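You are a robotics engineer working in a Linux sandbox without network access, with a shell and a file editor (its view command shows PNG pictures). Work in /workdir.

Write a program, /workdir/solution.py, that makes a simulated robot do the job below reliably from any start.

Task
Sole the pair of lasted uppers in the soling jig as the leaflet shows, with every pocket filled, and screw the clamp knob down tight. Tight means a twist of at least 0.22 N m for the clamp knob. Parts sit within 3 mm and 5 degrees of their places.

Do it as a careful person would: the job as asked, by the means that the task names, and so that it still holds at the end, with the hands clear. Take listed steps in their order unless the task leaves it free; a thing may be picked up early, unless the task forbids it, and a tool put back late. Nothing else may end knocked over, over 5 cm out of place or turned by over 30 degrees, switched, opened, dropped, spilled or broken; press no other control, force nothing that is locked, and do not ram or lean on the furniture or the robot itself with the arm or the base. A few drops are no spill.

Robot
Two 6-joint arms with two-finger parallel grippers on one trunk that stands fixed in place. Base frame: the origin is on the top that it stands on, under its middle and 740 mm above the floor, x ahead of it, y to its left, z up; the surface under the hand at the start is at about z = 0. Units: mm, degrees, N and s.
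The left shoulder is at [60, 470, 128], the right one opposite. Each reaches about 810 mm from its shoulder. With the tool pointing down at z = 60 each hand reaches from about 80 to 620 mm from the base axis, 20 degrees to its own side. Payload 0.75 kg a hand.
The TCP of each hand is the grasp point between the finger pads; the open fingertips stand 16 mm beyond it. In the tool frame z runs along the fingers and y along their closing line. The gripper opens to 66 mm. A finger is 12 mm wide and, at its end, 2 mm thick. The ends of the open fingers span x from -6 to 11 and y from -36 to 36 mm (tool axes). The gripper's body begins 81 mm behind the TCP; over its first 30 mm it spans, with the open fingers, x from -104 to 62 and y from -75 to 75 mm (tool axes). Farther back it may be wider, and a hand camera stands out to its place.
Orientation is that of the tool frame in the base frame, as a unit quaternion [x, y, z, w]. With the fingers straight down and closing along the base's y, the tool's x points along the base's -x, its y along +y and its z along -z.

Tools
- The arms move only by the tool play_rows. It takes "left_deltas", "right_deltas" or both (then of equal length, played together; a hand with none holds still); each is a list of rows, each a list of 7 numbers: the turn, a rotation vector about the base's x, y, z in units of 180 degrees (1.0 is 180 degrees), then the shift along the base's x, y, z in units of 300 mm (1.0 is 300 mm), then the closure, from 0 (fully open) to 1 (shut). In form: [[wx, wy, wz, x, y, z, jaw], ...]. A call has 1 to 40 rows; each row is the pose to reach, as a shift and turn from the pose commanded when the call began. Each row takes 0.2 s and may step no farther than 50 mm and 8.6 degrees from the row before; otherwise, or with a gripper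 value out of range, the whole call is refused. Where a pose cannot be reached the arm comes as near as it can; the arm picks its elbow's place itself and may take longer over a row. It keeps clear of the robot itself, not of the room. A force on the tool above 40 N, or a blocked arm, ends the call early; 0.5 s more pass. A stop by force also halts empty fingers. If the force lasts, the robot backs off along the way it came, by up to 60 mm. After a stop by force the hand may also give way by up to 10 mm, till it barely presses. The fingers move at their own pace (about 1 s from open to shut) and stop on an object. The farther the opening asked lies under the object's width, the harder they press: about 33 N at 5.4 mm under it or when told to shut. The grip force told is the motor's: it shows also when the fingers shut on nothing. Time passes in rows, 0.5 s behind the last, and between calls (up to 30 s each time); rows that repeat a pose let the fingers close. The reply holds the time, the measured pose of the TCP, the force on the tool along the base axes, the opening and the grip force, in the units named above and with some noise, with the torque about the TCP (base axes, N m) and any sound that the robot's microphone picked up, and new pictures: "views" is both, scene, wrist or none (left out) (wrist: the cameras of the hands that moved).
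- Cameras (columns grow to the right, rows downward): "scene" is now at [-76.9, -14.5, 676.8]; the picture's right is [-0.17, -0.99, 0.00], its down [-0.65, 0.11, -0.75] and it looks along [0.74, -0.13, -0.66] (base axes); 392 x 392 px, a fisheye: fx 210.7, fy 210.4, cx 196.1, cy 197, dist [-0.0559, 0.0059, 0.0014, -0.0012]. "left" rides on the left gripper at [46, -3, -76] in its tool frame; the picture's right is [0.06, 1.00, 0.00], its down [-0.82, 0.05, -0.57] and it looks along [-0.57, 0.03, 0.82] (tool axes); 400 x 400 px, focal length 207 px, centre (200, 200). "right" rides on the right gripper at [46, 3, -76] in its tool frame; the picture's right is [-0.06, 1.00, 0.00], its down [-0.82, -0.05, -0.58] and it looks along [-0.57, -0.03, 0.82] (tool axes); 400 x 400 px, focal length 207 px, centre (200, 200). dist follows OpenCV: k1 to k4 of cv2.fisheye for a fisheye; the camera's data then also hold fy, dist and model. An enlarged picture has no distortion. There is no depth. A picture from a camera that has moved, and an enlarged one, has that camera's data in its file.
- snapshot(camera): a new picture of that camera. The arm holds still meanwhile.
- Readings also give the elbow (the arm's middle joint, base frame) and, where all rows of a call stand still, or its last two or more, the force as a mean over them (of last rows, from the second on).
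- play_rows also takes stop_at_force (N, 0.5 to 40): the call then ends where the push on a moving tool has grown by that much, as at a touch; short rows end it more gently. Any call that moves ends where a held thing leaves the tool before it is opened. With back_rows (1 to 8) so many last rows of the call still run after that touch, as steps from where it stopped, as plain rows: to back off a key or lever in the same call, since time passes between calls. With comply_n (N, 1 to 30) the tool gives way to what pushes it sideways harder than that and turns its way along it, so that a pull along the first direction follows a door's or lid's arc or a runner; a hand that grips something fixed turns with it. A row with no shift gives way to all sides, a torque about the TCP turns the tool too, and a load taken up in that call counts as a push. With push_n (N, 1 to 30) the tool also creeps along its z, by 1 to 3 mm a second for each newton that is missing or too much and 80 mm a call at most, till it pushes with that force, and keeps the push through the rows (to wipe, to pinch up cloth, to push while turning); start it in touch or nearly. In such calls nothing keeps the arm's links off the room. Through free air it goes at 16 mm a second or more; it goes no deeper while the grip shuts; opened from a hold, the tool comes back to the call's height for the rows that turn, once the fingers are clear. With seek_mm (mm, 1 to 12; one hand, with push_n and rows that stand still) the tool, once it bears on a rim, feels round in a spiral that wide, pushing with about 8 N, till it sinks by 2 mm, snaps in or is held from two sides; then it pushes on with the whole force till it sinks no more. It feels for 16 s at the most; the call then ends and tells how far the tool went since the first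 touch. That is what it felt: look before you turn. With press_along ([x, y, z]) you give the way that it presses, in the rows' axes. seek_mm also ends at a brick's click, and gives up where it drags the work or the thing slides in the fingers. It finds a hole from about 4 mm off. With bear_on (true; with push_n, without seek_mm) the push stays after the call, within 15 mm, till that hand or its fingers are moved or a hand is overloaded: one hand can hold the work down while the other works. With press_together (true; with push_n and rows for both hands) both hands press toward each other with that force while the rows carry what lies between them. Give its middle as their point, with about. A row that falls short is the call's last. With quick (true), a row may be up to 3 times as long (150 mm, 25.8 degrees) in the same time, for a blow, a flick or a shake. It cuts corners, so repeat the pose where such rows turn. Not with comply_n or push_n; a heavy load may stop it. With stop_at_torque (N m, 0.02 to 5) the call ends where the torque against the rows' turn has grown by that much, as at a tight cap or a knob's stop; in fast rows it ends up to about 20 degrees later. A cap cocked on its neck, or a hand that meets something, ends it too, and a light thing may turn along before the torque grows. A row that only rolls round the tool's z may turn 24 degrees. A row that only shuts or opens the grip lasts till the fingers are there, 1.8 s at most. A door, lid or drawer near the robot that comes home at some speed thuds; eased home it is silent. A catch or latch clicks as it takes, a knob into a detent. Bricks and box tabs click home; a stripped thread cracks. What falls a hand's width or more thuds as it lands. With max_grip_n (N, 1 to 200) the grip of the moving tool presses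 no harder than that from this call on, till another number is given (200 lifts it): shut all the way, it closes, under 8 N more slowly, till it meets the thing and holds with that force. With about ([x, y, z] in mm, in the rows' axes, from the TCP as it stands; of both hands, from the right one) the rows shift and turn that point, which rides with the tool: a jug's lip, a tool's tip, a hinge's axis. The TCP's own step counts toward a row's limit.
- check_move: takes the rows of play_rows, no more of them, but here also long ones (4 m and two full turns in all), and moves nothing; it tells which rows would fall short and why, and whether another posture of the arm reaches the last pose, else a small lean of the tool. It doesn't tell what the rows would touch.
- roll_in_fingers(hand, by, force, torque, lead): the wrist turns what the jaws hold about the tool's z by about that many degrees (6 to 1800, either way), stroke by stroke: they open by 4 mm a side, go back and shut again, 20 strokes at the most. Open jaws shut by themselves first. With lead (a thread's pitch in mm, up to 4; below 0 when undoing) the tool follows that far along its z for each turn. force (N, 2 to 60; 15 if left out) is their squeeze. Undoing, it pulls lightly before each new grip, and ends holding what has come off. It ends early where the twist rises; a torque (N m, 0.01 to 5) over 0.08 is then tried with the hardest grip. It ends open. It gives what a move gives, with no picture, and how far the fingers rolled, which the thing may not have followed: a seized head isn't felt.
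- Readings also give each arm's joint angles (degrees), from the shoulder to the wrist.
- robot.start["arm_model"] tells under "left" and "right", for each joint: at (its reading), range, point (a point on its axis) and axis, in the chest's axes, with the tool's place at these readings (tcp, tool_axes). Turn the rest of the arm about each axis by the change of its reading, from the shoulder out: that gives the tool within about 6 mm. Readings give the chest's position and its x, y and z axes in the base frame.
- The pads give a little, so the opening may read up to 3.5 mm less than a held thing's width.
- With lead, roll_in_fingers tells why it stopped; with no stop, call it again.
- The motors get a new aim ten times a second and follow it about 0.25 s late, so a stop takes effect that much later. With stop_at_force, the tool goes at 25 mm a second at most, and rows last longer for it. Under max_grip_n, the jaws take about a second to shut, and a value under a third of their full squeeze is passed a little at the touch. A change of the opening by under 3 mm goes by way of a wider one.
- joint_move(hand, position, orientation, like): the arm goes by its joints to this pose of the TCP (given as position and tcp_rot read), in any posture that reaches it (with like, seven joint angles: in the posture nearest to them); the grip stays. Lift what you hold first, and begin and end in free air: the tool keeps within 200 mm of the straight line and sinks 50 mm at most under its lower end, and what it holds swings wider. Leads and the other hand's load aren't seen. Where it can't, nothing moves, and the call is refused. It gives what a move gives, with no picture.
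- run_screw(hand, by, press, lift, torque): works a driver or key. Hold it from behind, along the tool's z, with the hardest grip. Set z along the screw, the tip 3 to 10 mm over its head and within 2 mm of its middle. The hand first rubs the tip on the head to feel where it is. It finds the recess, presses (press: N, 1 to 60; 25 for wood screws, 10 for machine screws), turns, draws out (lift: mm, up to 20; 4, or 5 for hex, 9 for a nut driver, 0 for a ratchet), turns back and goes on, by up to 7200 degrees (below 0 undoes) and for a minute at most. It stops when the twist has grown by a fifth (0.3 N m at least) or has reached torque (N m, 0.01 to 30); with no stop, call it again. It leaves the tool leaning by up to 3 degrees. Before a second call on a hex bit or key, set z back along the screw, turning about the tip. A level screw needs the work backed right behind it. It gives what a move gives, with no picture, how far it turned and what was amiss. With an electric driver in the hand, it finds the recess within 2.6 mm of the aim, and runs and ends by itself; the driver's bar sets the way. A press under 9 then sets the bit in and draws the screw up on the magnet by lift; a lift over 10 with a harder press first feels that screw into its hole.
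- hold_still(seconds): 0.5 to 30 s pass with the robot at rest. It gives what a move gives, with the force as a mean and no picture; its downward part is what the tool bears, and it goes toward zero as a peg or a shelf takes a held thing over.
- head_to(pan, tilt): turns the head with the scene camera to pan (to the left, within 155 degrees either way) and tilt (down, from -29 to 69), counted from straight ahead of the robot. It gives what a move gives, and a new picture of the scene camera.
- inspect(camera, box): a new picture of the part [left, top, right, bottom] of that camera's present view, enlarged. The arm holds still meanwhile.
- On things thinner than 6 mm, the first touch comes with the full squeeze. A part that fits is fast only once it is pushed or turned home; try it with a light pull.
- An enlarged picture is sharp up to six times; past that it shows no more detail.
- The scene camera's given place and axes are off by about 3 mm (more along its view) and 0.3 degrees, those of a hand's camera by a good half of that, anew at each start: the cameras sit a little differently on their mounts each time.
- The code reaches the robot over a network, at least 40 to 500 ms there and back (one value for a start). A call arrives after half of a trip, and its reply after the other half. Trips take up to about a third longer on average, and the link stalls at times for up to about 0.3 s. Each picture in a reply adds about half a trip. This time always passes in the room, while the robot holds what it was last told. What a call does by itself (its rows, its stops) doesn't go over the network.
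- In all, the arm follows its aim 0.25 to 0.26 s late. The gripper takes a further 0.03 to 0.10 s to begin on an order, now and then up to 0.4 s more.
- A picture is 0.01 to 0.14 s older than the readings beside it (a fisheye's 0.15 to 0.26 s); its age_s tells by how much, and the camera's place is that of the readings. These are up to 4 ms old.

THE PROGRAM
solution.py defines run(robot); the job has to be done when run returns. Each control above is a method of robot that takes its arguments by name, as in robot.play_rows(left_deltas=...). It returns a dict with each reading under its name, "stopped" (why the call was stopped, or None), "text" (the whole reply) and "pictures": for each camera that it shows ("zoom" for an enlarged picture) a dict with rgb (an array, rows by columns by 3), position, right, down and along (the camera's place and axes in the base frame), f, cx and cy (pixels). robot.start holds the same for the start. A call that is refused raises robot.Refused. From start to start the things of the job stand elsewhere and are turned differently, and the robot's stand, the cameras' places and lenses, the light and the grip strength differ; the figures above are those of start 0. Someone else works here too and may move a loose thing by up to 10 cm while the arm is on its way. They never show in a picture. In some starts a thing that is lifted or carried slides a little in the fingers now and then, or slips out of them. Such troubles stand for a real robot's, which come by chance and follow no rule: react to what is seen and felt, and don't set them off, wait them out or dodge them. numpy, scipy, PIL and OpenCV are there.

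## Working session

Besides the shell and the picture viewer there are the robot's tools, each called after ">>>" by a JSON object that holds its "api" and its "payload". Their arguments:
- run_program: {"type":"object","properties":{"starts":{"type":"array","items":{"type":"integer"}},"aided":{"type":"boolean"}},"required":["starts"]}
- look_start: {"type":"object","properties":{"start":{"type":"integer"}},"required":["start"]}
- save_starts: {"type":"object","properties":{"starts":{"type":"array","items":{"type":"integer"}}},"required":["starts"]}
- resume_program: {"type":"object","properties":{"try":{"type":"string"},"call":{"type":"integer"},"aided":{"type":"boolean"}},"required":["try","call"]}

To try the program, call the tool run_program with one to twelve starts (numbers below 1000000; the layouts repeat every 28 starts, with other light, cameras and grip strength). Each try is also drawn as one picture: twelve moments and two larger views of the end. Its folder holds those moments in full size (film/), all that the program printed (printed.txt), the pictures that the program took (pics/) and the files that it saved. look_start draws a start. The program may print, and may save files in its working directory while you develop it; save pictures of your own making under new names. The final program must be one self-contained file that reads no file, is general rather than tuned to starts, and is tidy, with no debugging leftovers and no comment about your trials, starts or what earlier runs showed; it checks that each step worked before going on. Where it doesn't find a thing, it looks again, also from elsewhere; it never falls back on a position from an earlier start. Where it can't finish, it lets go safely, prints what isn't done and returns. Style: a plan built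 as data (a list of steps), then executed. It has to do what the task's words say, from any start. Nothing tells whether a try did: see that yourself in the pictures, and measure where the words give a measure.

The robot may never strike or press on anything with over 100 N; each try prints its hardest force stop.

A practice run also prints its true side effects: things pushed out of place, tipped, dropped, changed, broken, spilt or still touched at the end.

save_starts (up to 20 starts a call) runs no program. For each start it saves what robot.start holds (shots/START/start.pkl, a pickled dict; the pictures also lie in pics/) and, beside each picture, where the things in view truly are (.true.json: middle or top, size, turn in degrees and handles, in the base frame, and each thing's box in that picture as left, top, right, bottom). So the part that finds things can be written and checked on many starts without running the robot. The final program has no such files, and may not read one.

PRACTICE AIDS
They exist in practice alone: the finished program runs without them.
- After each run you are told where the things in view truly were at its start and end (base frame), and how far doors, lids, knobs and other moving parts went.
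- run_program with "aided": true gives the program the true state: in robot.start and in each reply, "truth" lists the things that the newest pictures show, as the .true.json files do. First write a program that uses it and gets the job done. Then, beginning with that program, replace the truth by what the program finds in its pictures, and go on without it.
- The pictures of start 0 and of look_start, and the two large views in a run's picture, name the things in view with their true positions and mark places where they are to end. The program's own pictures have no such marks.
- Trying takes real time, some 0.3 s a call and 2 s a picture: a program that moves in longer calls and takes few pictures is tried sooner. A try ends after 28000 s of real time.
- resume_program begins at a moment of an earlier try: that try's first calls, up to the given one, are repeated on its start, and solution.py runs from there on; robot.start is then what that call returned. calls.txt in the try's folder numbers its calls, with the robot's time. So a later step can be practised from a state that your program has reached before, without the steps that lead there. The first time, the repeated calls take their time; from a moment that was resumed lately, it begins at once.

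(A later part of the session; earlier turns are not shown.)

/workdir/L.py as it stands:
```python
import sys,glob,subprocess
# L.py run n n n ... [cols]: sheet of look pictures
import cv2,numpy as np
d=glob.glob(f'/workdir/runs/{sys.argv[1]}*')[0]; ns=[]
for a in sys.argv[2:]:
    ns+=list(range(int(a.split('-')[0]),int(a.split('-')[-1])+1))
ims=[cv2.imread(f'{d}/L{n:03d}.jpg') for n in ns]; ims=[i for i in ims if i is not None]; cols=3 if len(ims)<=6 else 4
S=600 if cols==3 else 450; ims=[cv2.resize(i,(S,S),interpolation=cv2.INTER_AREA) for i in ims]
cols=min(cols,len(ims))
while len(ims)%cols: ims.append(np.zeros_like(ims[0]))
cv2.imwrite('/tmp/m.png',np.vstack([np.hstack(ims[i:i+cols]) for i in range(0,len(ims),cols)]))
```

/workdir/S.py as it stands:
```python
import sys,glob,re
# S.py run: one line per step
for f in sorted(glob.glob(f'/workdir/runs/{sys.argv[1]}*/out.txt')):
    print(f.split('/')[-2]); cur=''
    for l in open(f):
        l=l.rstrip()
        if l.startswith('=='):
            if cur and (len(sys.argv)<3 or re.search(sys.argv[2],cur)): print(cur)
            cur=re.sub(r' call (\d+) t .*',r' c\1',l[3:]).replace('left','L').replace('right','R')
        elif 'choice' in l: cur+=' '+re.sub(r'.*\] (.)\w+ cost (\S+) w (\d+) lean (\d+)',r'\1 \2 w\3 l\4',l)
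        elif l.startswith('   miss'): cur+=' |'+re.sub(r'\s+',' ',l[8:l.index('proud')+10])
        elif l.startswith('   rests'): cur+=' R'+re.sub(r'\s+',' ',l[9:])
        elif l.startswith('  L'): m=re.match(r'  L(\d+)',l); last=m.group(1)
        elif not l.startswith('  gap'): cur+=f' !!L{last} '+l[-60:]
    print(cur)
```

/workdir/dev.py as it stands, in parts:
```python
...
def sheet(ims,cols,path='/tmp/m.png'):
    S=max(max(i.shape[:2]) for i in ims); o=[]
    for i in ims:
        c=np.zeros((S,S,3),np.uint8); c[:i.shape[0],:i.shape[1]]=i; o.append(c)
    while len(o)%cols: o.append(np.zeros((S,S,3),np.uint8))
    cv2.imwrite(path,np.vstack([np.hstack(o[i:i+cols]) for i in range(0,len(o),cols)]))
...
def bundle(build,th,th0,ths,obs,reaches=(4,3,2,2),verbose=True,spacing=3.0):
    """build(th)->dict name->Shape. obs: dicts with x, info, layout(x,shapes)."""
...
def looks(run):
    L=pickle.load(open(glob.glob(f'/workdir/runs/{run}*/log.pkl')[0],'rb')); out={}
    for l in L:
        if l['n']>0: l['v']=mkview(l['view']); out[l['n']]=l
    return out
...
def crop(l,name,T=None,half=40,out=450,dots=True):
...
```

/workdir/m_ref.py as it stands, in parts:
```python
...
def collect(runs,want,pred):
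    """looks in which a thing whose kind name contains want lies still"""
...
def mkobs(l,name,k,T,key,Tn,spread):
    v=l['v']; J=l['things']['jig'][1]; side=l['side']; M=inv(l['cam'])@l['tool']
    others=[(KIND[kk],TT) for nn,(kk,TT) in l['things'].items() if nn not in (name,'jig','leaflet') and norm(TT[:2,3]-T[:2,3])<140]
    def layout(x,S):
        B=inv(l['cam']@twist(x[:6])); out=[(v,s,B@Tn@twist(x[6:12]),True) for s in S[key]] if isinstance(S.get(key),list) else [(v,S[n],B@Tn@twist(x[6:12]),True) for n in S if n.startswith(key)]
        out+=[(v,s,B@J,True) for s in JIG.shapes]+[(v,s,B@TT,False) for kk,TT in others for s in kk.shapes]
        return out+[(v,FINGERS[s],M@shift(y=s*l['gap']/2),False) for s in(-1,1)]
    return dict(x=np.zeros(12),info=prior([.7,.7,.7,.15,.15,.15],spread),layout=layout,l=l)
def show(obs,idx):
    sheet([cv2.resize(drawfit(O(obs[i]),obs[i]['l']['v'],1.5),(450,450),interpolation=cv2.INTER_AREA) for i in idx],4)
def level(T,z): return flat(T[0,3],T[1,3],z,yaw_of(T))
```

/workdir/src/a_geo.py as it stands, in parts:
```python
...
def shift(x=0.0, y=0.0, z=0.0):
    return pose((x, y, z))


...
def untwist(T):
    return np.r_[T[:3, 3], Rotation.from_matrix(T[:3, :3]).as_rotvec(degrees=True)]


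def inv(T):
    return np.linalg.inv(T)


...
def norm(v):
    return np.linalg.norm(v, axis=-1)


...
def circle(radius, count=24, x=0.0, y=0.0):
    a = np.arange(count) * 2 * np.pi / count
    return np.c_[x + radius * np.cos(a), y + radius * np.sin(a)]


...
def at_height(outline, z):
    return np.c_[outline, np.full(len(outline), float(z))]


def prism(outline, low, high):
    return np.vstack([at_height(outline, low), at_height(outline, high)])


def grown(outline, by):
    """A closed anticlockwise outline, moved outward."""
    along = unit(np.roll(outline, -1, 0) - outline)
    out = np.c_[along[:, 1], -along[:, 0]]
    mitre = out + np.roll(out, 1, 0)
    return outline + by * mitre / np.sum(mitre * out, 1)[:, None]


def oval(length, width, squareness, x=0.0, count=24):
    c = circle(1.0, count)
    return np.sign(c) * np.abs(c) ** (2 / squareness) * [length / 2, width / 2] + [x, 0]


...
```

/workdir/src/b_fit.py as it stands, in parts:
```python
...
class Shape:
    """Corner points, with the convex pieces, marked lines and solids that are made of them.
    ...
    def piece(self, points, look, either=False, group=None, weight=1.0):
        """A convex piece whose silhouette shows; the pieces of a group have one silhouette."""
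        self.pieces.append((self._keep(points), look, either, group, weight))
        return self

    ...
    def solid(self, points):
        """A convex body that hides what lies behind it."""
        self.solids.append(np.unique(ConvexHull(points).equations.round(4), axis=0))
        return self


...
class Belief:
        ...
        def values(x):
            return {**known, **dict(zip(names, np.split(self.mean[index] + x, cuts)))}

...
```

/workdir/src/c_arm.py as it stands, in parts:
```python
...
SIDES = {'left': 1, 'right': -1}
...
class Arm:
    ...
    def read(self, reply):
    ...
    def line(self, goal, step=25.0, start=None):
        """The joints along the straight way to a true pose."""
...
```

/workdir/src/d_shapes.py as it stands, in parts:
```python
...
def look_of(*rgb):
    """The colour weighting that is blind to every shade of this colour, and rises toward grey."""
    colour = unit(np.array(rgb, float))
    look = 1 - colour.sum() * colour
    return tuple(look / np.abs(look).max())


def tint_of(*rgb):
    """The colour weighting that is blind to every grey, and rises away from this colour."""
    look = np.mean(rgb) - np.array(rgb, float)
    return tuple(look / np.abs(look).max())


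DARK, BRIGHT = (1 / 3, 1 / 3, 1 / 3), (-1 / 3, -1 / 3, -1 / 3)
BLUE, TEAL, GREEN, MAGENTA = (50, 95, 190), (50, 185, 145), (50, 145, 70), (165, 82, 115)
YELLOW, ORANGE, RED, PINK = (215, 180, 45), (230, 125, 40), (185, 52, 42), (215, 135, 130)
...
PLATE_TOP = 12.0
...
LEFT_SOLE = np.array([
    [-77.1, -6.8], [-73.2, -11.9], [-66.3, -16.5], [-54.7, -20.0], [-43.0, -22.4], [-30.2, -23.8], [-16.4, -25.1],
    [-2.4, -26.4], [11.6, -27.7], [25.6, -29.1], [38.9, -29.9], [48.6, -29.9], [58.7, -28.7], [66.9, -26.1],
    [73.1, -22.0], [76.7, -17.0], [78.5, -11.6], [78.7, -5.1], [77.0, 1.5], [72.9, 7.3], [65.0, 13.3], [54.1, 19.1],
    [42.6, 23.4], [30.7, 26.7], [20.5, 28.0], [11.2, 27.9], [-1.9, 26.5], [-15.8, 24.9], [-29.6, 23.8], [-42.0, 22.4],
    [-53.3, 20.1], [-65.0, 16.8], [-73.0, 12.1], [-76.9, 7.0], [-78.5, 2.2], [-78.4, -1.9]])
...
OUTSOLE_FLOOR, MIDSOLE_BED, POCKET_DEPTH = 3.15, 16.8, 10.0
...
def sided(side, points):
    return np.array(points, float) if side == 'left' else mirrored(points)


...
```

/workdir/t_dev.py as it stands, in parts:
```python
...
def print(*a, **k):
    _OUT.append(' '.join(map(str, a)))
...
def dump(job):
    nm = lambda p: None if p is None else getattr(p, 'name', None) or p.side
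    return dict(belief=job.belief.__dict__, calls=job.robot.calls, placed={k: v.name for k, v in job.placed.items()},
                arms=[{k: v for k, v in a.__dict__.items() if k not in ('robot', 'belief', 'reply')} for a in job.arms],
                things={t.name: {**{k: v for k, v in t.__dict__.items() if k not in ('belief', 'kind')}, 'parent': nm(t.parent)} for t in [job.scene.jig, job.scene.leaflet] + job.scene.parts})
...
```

```bash
cd /workdir && python S.py 018 'upper|cap|bar' | cut -c1-420; grep -n "^==" runs/018_start11/out.txt | tail -4; grep -A14 "== left upper" runs/018_start11/out.txt | cut -c1-170
```

```text
018_start0
L upper c324 l 2.3 w18 l0 |[ 1.2 -0.8 0.5 0.2 -0.7 -0. ] proud 1.4  R[ 0.6 -0.2 -0.4 0.7 -0.2 -0.4]
R upper c343 r 2.5 w18 l0 |[-0.1 0.5 -0.3 -0.3 -0. 0.1] proud -0.2 R[ 0. 0.6 -1.1 -0.3 0.3 -0.2]
L cap c393 l 3.3 w28 l0 |[-0.6 -0.5 2.6 0.8 -0.3 0.2] proud 2.9  R[-0. 0.3 2.8 -1. -0.6 -0.3]
R cap c412 r 3.5 w28 l0 |[ 0.1 -1.3 3. -0.7 -0. -0. ] proud 3.2  |[-0.5 -2. 2.9 -0.1 -0.2 0.3] proud 2.9  R[-0. -0.4 2.3 0.3 -0.4 0.2]
press bar c462 r 4.1 w28 l12 |[-1.1 0.6 3.2 -0.5 -0.2 0.3] proud 3.5  |[-0.5 -0.5 20.8 -0.6 -1.7 -0. ] proud 23.2 |[-0.6 -0.4 14.6 -0.3 -0.9 0.3] proud 16.0 |[-0.7 -0.4 14.6 -0.6 -0.8 -0. ] proud 15.8 R[-0.3 -0.1 0.9 0.2 -1.4 -0.3]
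clamp knob c520 r 3.2 w36 l6 |[-0.5 0.1 0.9 -0. 0.8 -0.3] proud 1.2  R[-0. 0. -3.9 -0.2 -1.3 0.1] !!L309 END calls 537 t 1417.8 real 1796
018_start11
L upper c416 l 2.6 w18 l0 !!L252 left upper: the left midsole is not where it should be
L upper c446 l 2.6 w18 l0 !!L258 left upper: the lasted left upper is not where it should be
L upper c459 l 2.6 w18 l0 |[ 3.3 -1.4 7. -0.9 -0.1 0.4] proud 7.5  |[-0.4 -2.4 6.9 -1. -0.1 -0. ] proud 7.4  |[ 2.3 -0.4 7. -0.7 -0.2 -0.4] proud 7.5  |[ 1. -0.4 7. -0.8 -0.3 -0.4] proud 7.7  R[-0. -0.3 3.8 -0.7 3.8 0.3]
R upper c489 r 2.3 w18 l0 |[ 1.2 0.5 -0.2 -0.3 -0.2 0.3] proud 0.1  R[ 0.2 0.5 -0.6 0.5 0.6 -0.5]
L cap c537 l 3.6 w28 l6 !!L341 left cap: the lasted left upper is not where it should be
L cap c561 l 3.6 w28 l6 !!L344 left cap: the lasted left upper is not where it should be
L cap c585 l 3.6 w28 l6 |[-3.7 1.4 13.7 1.3 1.1 0. ] proud 14.3 !!L353 left cap: the lasted left upper is not where it should be
L cap c615 l 3.6 w28 l6 |[-2.7 1.3 13.3 1.5 0.6 -0. ] proud 13.8 |[-1. 0.4 12.3 1.6 0.4 -0.2] proud 12.8 !!L366 left cap: the lasted left upper is not where it should be
L cap c649 l 3.6 w28 l6 !!L369 left cap: the lasted left upper is not where it should be
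L cap c672 l 3.6 w28 l6 !!L378 left cap: the lasted left upper is not where it should be !!L378 Not done: left cap, right cap, press bar, clamp knob !!L378 END calls 691 t 1571.3 real 2214
018_start17
L upper c374 l 2.6 w18 l0 |[-0.1 -6.3 5.9 -1.7 -0.2 -0.2] proud 6.8  !!L227 left upper: the left midsole is not where it should be
L upper c406 l 2.3 w18 l0 !!L242 left upper: the left midsole is not where it should be
L upper c435 l 2.3 w18 l0 |[ 2.9 -0.9 -1. -0.2 0.1 -0.5] proud -0.9 R[ 0.7 -0.2 -0.5 0.1 0.3 -0.1]
R upper c452 r 2.7 w18 l0 |[ 3.3 1.9 6.3 0.7 -1.6 -0.1] proud 8.5  |[ 0.2 -0.2 0.3 0.4 0. 0.2] proud 0.5  R[-0.1 0.5 0.5 0.6 0.4 -0.5]
L cap c504 l 3.7 w28 l0 |[-0.5 -0.6 3.1 0.5 0. -0.1] proud 3.3  |[-0.8 0.4 3. 0.4 0.1 0.1] proud 3.1  |[-0.5 0. 3.1 0.4 -0.3 -0.1] proud 3.2  |[-0.7 -0.5 3.1 0.1 -0.1 -0. ] proud 3.2  R[ 0.1 -0.5 2.6 0.9 0. 0.6]
R cap c536 r 3.5 w28 l0 |[-2.2 -2.6 8.7 -1.3 0.3 0.2] proud 9.0  |[-0.7 -0.7 3.6 -1.2 -0.5 0.3] proud 4.0  |[ 0.3 -0.2 2.7 -0.8 -0.1 0.2] proud 2.9  R[ 0.1 -0.1 3.3 -0.3 -0.4 0.1]
press bar c590 r 3.6 w28 l12 |[-2.7 0.5 5.3 0.5 -0.1 0.1] proud 5.5  |[-1.2 0.4 4.1 0.3 0.1 0.3] proud 4.3  |[-1.6 0.9 6.5 0.5 0.4 0.4] proud 7.1  |[-0.6 -0.1 6.3 0.4 0.7 0.2] proud 7.3  R[ 0.5 -0.1 4. -0.1 0.8 0.2]
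clamp knob c647 l 2.7 w36 l6 |[ 0.1 -0.6 -1.4 -0.3 0.1 -0.2] proud -1.3 R[-0.3 -0. -5.5 0.3 -0.4 -0.2] !!L411 END calls 669 t 1833.5 real 2452
018_start5
L upper c370 l 2.6 w18 l0 |[-0.1 -0.7 2.1 -0.4 -0.2 -0. ] proud 2.5  R[-0.3 -0. -0.2 0.5 -0.3 -0.5]
R upper c388 r 2.4 w18 l0 |[ 0.5 1.7 -0.6 0.9 0.2 -0.6] proud -0.2 R[ 0. 0.8 -0.2 -0. 0.4 -0.3]
L cap c438 l 3.6 w28 l0 |[ 0.6 2.9 8.9 1.3 -0. -0.1] proud 9.2  |[ 0.2 0.7 3.2 0.5 0.2 -0.3] proud 3.4  |[ 0.6 0.5 3.3 0.4 0.1 -0.2] proud 3.4  |[ 1.3 1.7 7.5 0.9 0.6 -0.5] proud 7.9  R[ 0.3 0.2 3.2 -0.7 0.8 -0.4]
R cap c468 r 3.4 w28 l0 |[ 0.8 -0.6 2.5 -0.6 0.1 0.1] proud 2.7  R[ 0.2 -0.3 2.9 0.6 0. 0.1]
press bar c516 r 3.7 w28 l6 |[-0.2 0.4 4.5 0.8 0.6 0.1] proud 5.5  |[-0.4 -0.1 6.7 0.9 1.5 -0.2] proud 8.9  |[-1. -0. 7.7 1.3 0.9 0.2] proud 9.2  |[-1. -0.1 8.5 0.7 1.3 0.1] proud 10.4 R[-0.1 -0.1 5.4 0.1 1.5 0.2]
clamp knob c576 r 3.1 w36 l6 |[ 0.8 -0.1 -1.1 0. 0.2 0.1] proud -1.1 R[-0.1 -0. -3.6 -0.2 -1.3 -0.3] !!L358 END calls 594 t 1559.2 real 2070
484:== left cap call 585 t 1334
499:== left cap call 615 t 1397
519:== left cap call 649 t 1473
527:== left cap call 672 t 1516
== left upper call 416 t 890
  choice lasted left upper 14 [286. 231.] left cost 2.6 w 18 lean 0 
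  L238 ft upper 14:0.69/139 sur 0.6 arm [-0.  0.  0.] own [0.9 1.6 0.  0.  0.  0.1]
  L239 ft upper 14:0.69/139 sur 0.6 arm [-0.  0.  0.] own [0.9 1.6 0.  0.  0.  0.1]
  L240 ft upper 14:0.69/139 sur 0.6 arm [-0.  0.  0.] own [0.9 1.6 0.  0.  0.  0.1]
  L241 ft upper 14:0.61/143 sur 0.9 arm [ 0.  -0.  -0.3] own [ 0.2  0.1 -0.1 -0.   0.   0.5]
  L242 ft upper 14:0.61/143 sur 0.9 arm [ 0.  -0.  -0.3] own [ 0.1  0.1 -0.1 -0.   0.   0.5]
  L243 ft upper 14:0.61/143 sur 0.9 arm [ 0.  -0.  -0.3] own [ 0.1  0.1 -0.1 -0.   0.   0.5]
  gap 0.0 -> 17.5 32.5N z 81.1 F [ 1.96 -0.76  5.65]
  L244 ft upper 14:0.60/134 t midsole 2:0.00/0 sur 2.4 arm [-0.7 -0.4  0. ] own [-1.4 -0.  -0.6  0.8  0.2  0.5]
  L245 ft upper 14:0.60/135 t midsole 2:0.00/0 sur 2.4 arm [-0.7 -0.4  0. ] own [-1.4 -0.  -0.5  0.9  0.3  0.6]
  L246 ft upper 14:0.60/135 t midsole 2:0.00/0 sur 2.4 arm [-0.7 -0.4  0. ] own [-1.4 -0.  -0.5  0.9  0.3  0.6]
  L247 ft upper 14:0.58/131 t midsole 2:0.18/36 sur 1.3 arm [0.1 0.2 0. ] own [-0.   0.1  0.  -0.6  0.2  0.3]
  L248 ft upper 14:0.58/132 t midsole 2:0.16/34 sur 1.4 arm [0.1 0.2 0. ] own [-0.   0.1  0.  -0.7  0.2  0.3]
  L249 ft upper 14:0.58/132 t midsole 2:0.16/34 sur 1.4 arm [0.1 0.2 0. ] own [-0.   0.1  0.  -0.7  0.2  0.3]
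--
== left upper call 446 t 958
  choice lasted left upper 14 [261. 208.] left cost 2.6 w 18 lean 0 
  L253 ft upper 14:0.63/137 sur 0.8 arm [ 0.1 -0.2 -0.1] own [ 0.  -0.5 -0.   0.   0.  -0.9]
  L254 ft upper 14:0.63/137 sur 0.8 arm [ 0.1 -0.2 -0.1] own [ 0.  -0.5 -0.   0.   0.  -0.9]
  L255 ft upper 14:0.63/137 sur 0.8 arm [ 0.1 -0.2 -0.1] own [ 0.  -0.5 -0.   0.   0.  -0.9]
  L256 ft upper 14:0.00/143 sur 0.7 arm [-0.  -0.1 -0.1] own [-0.   0.1  0.   0.  -0.  -0. ]
  L257 ft upper 14:0.00/143 sur 0.7 arm [-0.  -0.1 -0.1] own [-0.   0.1  0.   0.  -0.  -0. ]
  L258 ft upper 14:0.00/143 sur 0.7 arm [-0.  -0.1 -0.1] own [-0.   0.1  0.   0.  -0.  -0. ]
left upper: the lasted left upper is not where it should be
== left upper call 459 t 987
  choice lasted left upper 14 [228. 141.] left cost 2.6 w 18 lean 0 
  L259 ft upper 14:0.60/138 sur 0.9 arm [-0.2  0.1  0.2] own [ 0.5  0.1 -0.   0.   0.  -0.5]
  L260 ft upper 14:0.60/138 sur 0.9 arm [-0.2  0.1  0.2] own [ 0.5  0.1 -0.   0.   0.  -0.5]
  L261 ft upper 14:0.60/138 sur 0.9 arm [-0.2  0.1  0.2] own [ 0.5  0.1 -0.   0.   0.  -0.5]
  L262 ft upper 14:0.63/141 sur 1.1 arm [-0.2 -0.1 -0.2] own [-0.   0.2 -0.1 -0.   0.   0.3]
  L263 ft upper 14:0.63/141 sur 1.1 arm [-0.2 -0.1 -0.2] own [-0.   0.2 -0.1 -0.   0.   0.3]
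  L264 ft upper 14:0.63/141 sur 1.1 arm [-0.2 -0.1 -0.2] own [-0.   0.2 -0.1 -0.   0.   0.3]
  gap 0.0 -> 17.4 33.7N z 84.5 F [ 0.33 -0.98  5.7 ]
  L265 ft upper 14:0.62/136 t midsole 2:0.00/0 sur 2.0 arm [-0.7 -0.2 -0.1] own [-0.4  0.  -0.7 -0.2  0.3  0.4]
  L266 ft upper 14:0.62/134 t midsole 2:0.00/0 sur 2.0 arm [-0.7 -0.2 -0.1] own [-0.4  0.  -0.7 -0.2  0.4  0.4]
  L267 ft upper 14:0.62/134 t midsole 2:0.00/0 sur 2.0 arm [-0.7 -0.2 -0.1] own [-0.4  0.  -0.7 -0.2  0.4  0.4]
  L268 ft upper 14:0.65/133 t midsole 2:0.35/46 sur 1.9 arm [-0.2  0.2 -0.3] own [-0.   0.  -0.  -0.3  0.   0.2]
  L269 ft upper 14:0.65/132 t midsole 2:0.34/47 sur 1.9 arm [-0.2  0.2 -0.3] own [-0.   0.   0.  -0.2  0.1  0.1]
  L270 ft upper 14:0.65/132 t midsole 2:0.34/47 sur 1.9 arm [-0.2  0.2 -0.3] own [-0.   0.   0.  -0.2  0.1  0.1]
```

```bash
cd /workdir && python L.py 018_start11 261 264 267 270 273 276 279 282 285 288 291 294; sed -n '/== left upper call 459/,/== right upper/p' runs/018_start11/out.txt | grep -v '^  L' | cut -c1-170
```

```text
== left upper call 459 t 987
  choice lasted left upper 14 [228. 141.] left cost 2.6 w 18 lean 0 
  gap 0.0 -> 17.4 33.7N z 84.5 F [ 0.33 -0.98  5.7 ]
   miss [ 3.3 -1.4  7.  -0.9 -0.1  0.4] proud 7.5 [  9.2 -18.6   6.7]
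   miss [-0.4 -2.4  6.9 -1.  -0.1 -0. ] proud 7.4 [  9.6 -18.3   5.8]
   miss [ 2.3 -0.4  7.  -0.7 -0.2 -0.4] proud 7.5 [ 10.3 -18.5   4.5]
   miss [ 1.  -0.4  7.  -0.8 -0.3 -0.4] proud 7.7 [ 10.7 -19.1   7.1]
  gap 23.4 -> 23.5 0.1N z 123.5 F [  8.51 -15.73   3.64]
   rests [-0.  -0.3  3.8 -0.7  3.8  0.3]
== right upper call 489 t 1080
```

View /tmp/m.png

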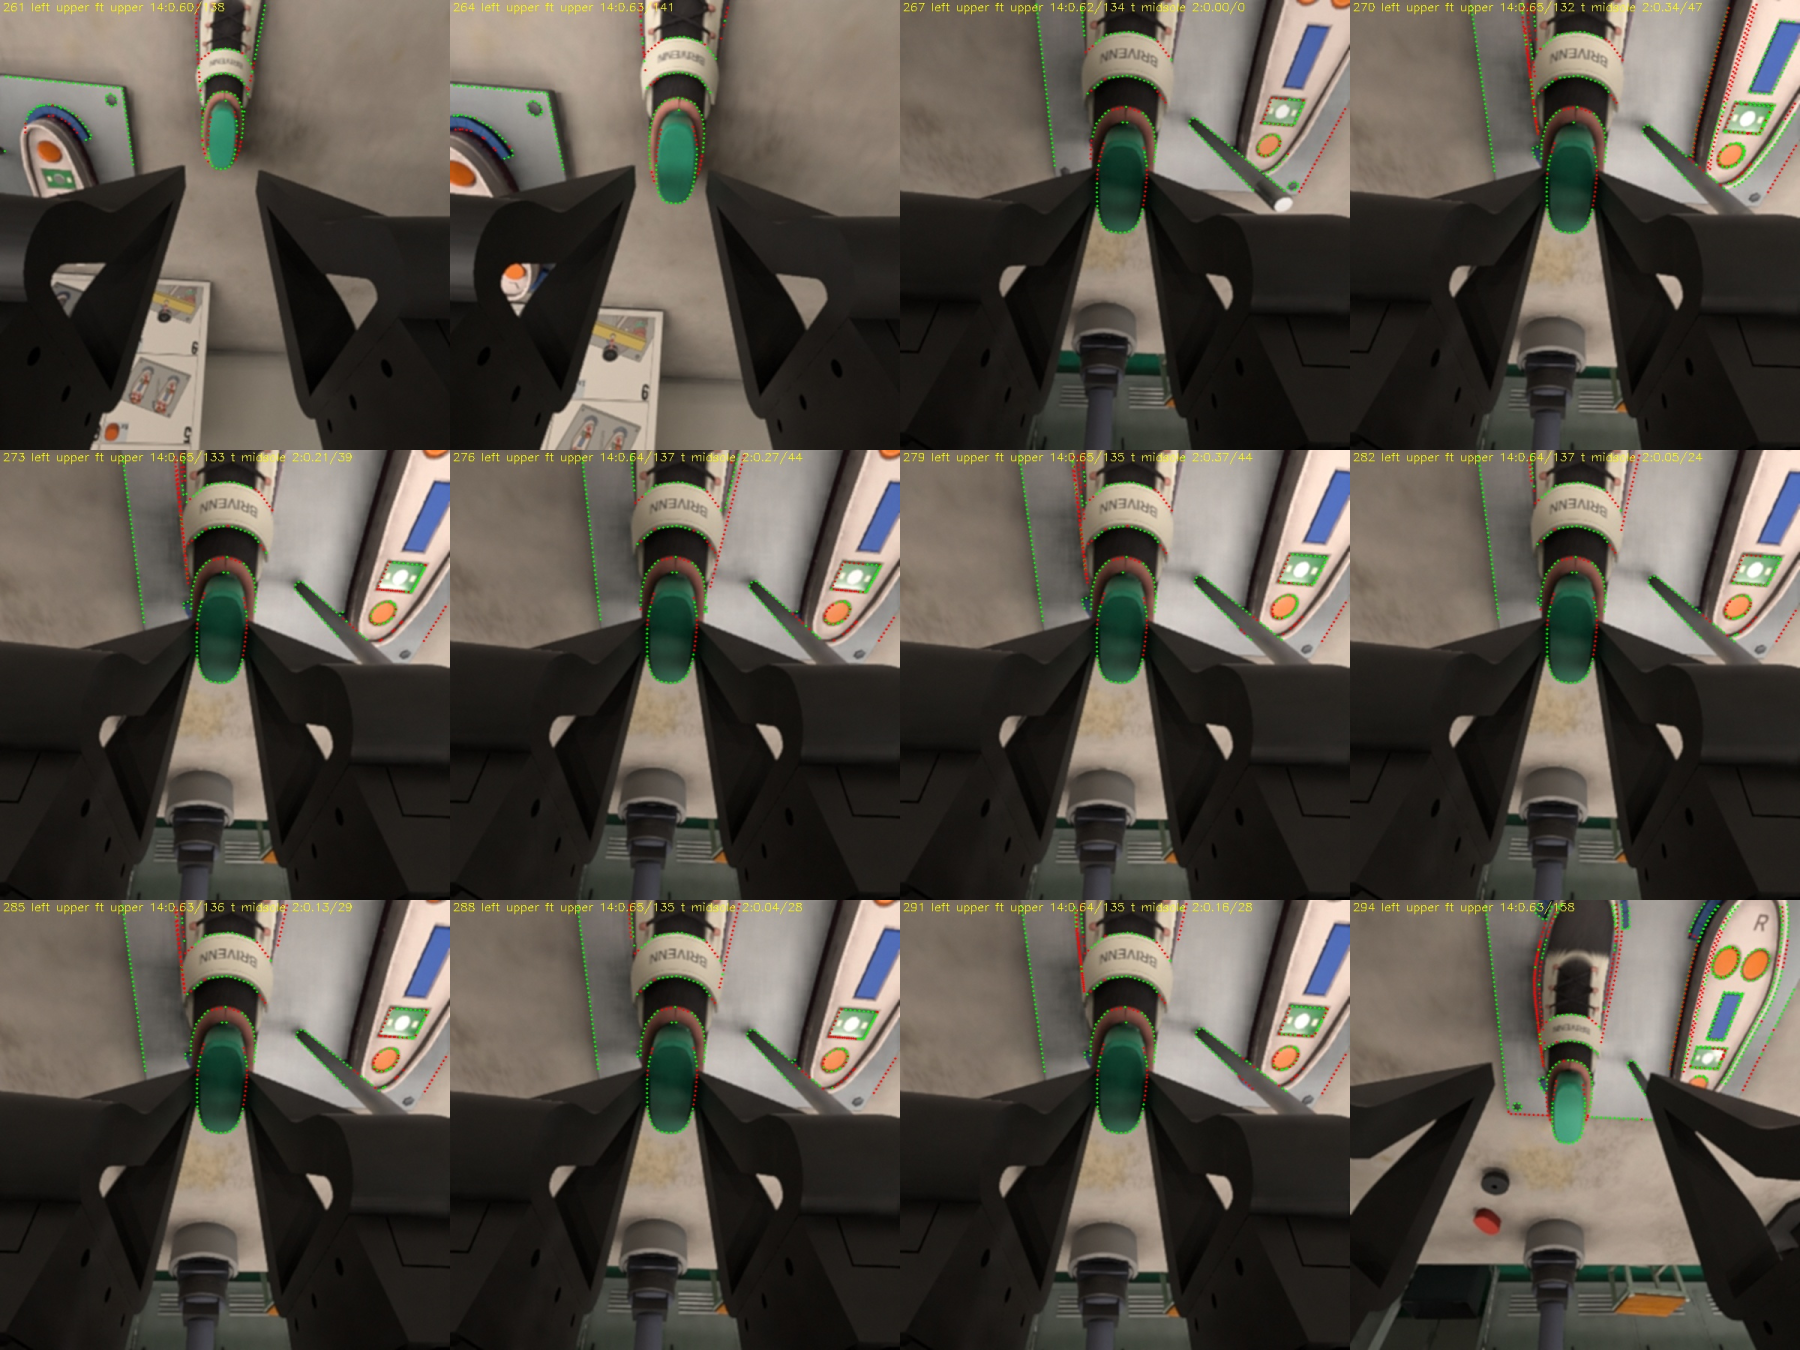

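```bash
cd /workdir && cat > m_up2.py <<'E'
exec(open('m_ref.py').read())
ims=[]
for r in ('018_start0','018_start5','018_start17'):
    L=[l for l in looks(r).values() if l['step']=='tour right upper']
    seen=set(); k=0
    for l in L:
        key=l['view']['rgb'][::50,::50].tobytes()
        if key in seen: continue
        seen.add(key); k+=1
        if k%3==1:
            name=[n for n in l['things'] if l['side']+' upper' in n][0]
            ims.append(crop(l,name,half=105,out=450))
sheet(ims[:12],4)
E
python m_up2.py
```

```text
(no output)
```

View /tmp/m.png

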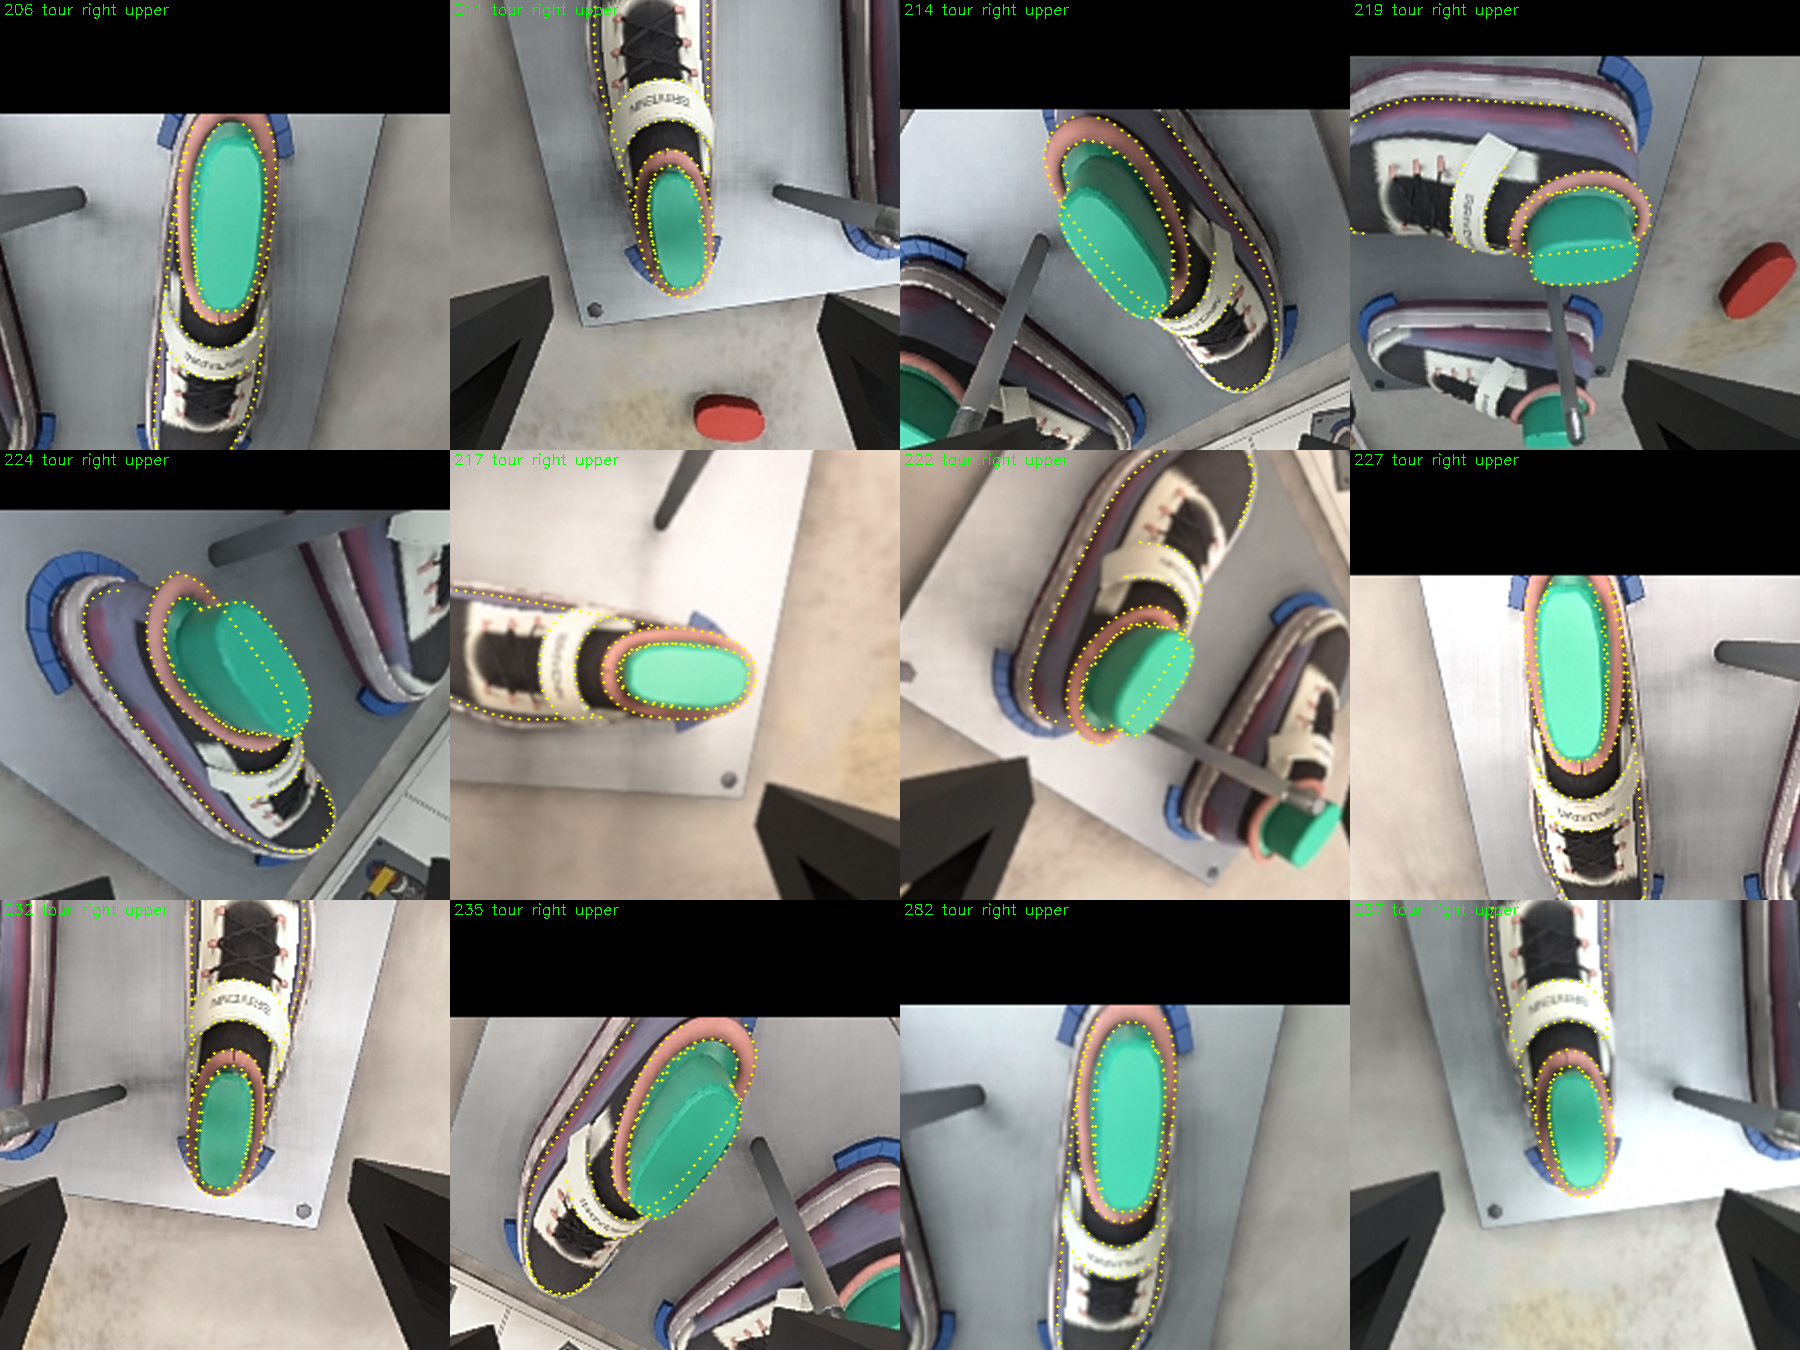

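```bash
cd /workdir && cat > m_up3.py <<'E'
exec(open('m_ref.py').read())
P=dict(neck=([38.6,18.4,2.87,-44.5,0,82.3,1.6],[1,1,.3,1,.5,1,.5]),ring=([49.8,25.1,2.3,-45.7,0,3,-2.1,0],[1,1,.2,1,.5,.5,.7,1]),rise=([55.5,2.2,5.3,0],1.5),
 rear=([[-16.9,17.5,46.3],[-14,13.5,52],[-9.7,8.6,55.3],[-8.0,0,57.4],[-10.0,-9.0,55.0],[-14,-13.5,52],[-17.7,-17.5,45.3]],[1.5,.5,1.5]*7),
 front=([[-2.7,-18.2,41.0],[1,-14,45.5],[3.5,-9.7,48.4],[5.1,0,50.3],[3.6,9.2,48.5],[1,14,45.5],[-2.6,18.6,41.7]],[1.5,.5,1.5]*7),
 toe=([[49.8,-24.9,13.0],[60.8,-20.8,14.9],[68.5,-15.4,15.1],[70.8,-8.5,14.9],[69.2,-0.4,14.8],[63.3,6.2,14.7],[52.8,13.6,14.3]],1.5))
th0=np.concatenate([np.ravel(v[0]) for v in P.values()]).astype(float); ths=np.concatenate([np.broadcast_to(np.ravel(v[1]),np.size(v[0])) for v in P.values()]).astype(float)
def unpack(th):
    out={};i=0
    for k,v in P.items(): n=np.size(v[0]); out[k]=th[i:i+n].reshape(np.shape(v[0])); i+=n
    return out
def upper(p,side):
    nl,nw,ne,nx,ny,H,c=p['neck']; cl,cw,ce,cx,cy,r,inn,innz=p['ring']; sg=SIDES[side]
    base, neck = sided(side, grown(LEFT_SOLE, -4)), oval(nl,nw,ne,nx)+[0,ny*sg]
    peg = np.vstack([prism(neck, 50, H - c), at_height(grown(neck, -c), H)])
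    ring, angle = oval(cl,cw,ce,cx,16)+[0,cy*sg], np.arange(16) * np.pi / 8
    rise = p['rise'][0] + p['rise'][1] * np.cos(angle) + p['rise'][2] * np.cos(2 * angle)+p['rise'][3] * np.cos(3 * angle)
    collar = np.vstack([np.c_[grown(ring, r * c), rise + r * s] for c, s in circle(1.0, 12)[[-2, -1, 0, 1, 2, 3]]])
    strap = sided(side,p['rear']),sided(side,p['front']); toe=sided(side,p['toe'])
    bulk = np.vstack([prism(base, 1, 10), toe, collar, *strap, [[-73, 0, 30], [-62, 14, 30], [-62, -14, 30]]])
    top = Shape(1).piece(peg, look_of(*TEAL), group='neck').piece(np.c_[grown(ring, inn), rise+innz], tint_of(*TEAL), group='neck', weight=0.3).solid(peg)
    body = Shape(1).piece(collar, tint_of(*PINK), weight=0.5).line(toe, DARK, closed=False).solid(bulk - [0, 0, 4])
    for edge in strap: body.line(edge, BRIGHT, closed=False)
    return {side+'a':top,side+'b':body}
def build(th):
    p=unpack(th); return {**upper(p,'left'),**upper(p,'right')}
if __name__=='__main__':
    obs=[]; seen=set()
    for l,name,k,T in collect(['018_start0','018_start5','018_start17','018_start11'],'upper',lambda l,n,T:l['step'] in('tour right upper','left upper','right upper')):
        key=(l['view']['rgb'][::50,::50].tobytes(),name); side='left' if 'left' in k else 'right'
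        if key in seen: continue
        seen.add(key); J=l['things']['jig'][1]; seat=J@shift(2.4,62*SIDES[side],PLATE_TOP+OUTSOLE_FLOOR+MIDSOLE_BED); m=untwist(inv(seat)@T)
        if l['step'].startswith('tour') and abs(m[2])<1 and not(l['step'] and norm(m[:2])>3):
            o=mkobs(l,name,k,T,side,seat,[.4,.4,.15,.1,.1,.3]); o['kind']='seat'
        elif T[2,3]<1: o=mkobs(l,name,k,T,side,level(T,0),[2,2,.1,.1,.1,2]); o['kind']='table'
        elif l['gap']<20 and name in l['focus']: o=mkobs(l,name,k,T,side,T,[2,1,1,1,1,1]); o['kind']='held'
        else: continue
        obs.append(o)
    print({k:sum(o['kind']==k for o in obs) for k in('seat','table','held')})
    obs=[o for i,o in enumerate(obs) if o['kind']!='held' or i%2]
    th,sd=bundle(build,th0,th0,ths,obs,(4,3,2,2))
    for k,v in unpack(th).items(): print(k,np.round(v,2).tolist())
    pickle.dump(th,open('model_upper2.pkl','wb'))
    for k in('seat','table','held'): X=np.array([o['x'][6:] for o in obs if o['kind']==k]); print(k,X.mean(0),X.std(0),np.mean([o['score'] for o in obs if o['kind']==k]))
    show(obs,list(np.linspace(0,len(obs)-1,12).astype(int)))
E
time python m_up3.py
```

```text
{'seat': 74, 'table': 24, 'held': 43}
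reach 4 rms 0.384 score 0.788 step 2.85
reach 3 rms 0.351 score 0.769 step 0.65
reach 2 rms 0.348 score 0.77 step 0.61
reach 2 rms 0.347 score 0.771 step 0.72
neck [38.82, 18.68, 2.71, -43.59, -1.09, 81.6, 1.54]
ring [50.01, 25.37, 2.28, -44.61, -0.99, 3.07, -2.1, 0.0]
rise [55.21, 1.77, 5.34, -0.41]
rear [[-16.62, 17.29, 44.48], [-13.24, 13.18, 49.22], [-8.93, 7.81, 54.59], [-7.05, -0.13, 56.9], [-8.31, -8.42, 55.11], [-11.7, -13.31, 50.96], [-15.33, -17.87, 46.9]]
front [[-0.97, -18.41, 41.69], [2.53, -13.69, 45.5], [5.07, -8.32, 48.83], [6.01, -0.26, 50.34], [4.84, 7.38, 48.5], [0.43, 15.83, 42.86], [-3.96, 18.1, 39.56]]
toe [[50.13, -25.16, 11.68], [61.68, -21.51, 13.8], [68.88, -15.74, 14.69], [71.19, -8.46, 14.56], [69.59, -0.61, 14.02], [63.32, 5.82, 14.53], [52.62, 13.08, 13.04]]
seat [ 0.04  0.16 -0.   -0.01  0.01 -0.  ] [0.69 0.23 0.03 0.02 0.04 0.19] 0.7822562555180349
table [-0.93  0.3  -0.   -0.   -0.01 -0.01] [0.28 0.91 0.01 0.01 0.02 0.6 ] 0.690268235902097
held [-0.9   0.33  0.33  0.08 -0.11 -0.08] [0.12 0.6  0.25 0.59 0.13 0.27] 0.7860546132105795
real	0m20.607s
user	0m13.751s
sys	0m8.322s
```

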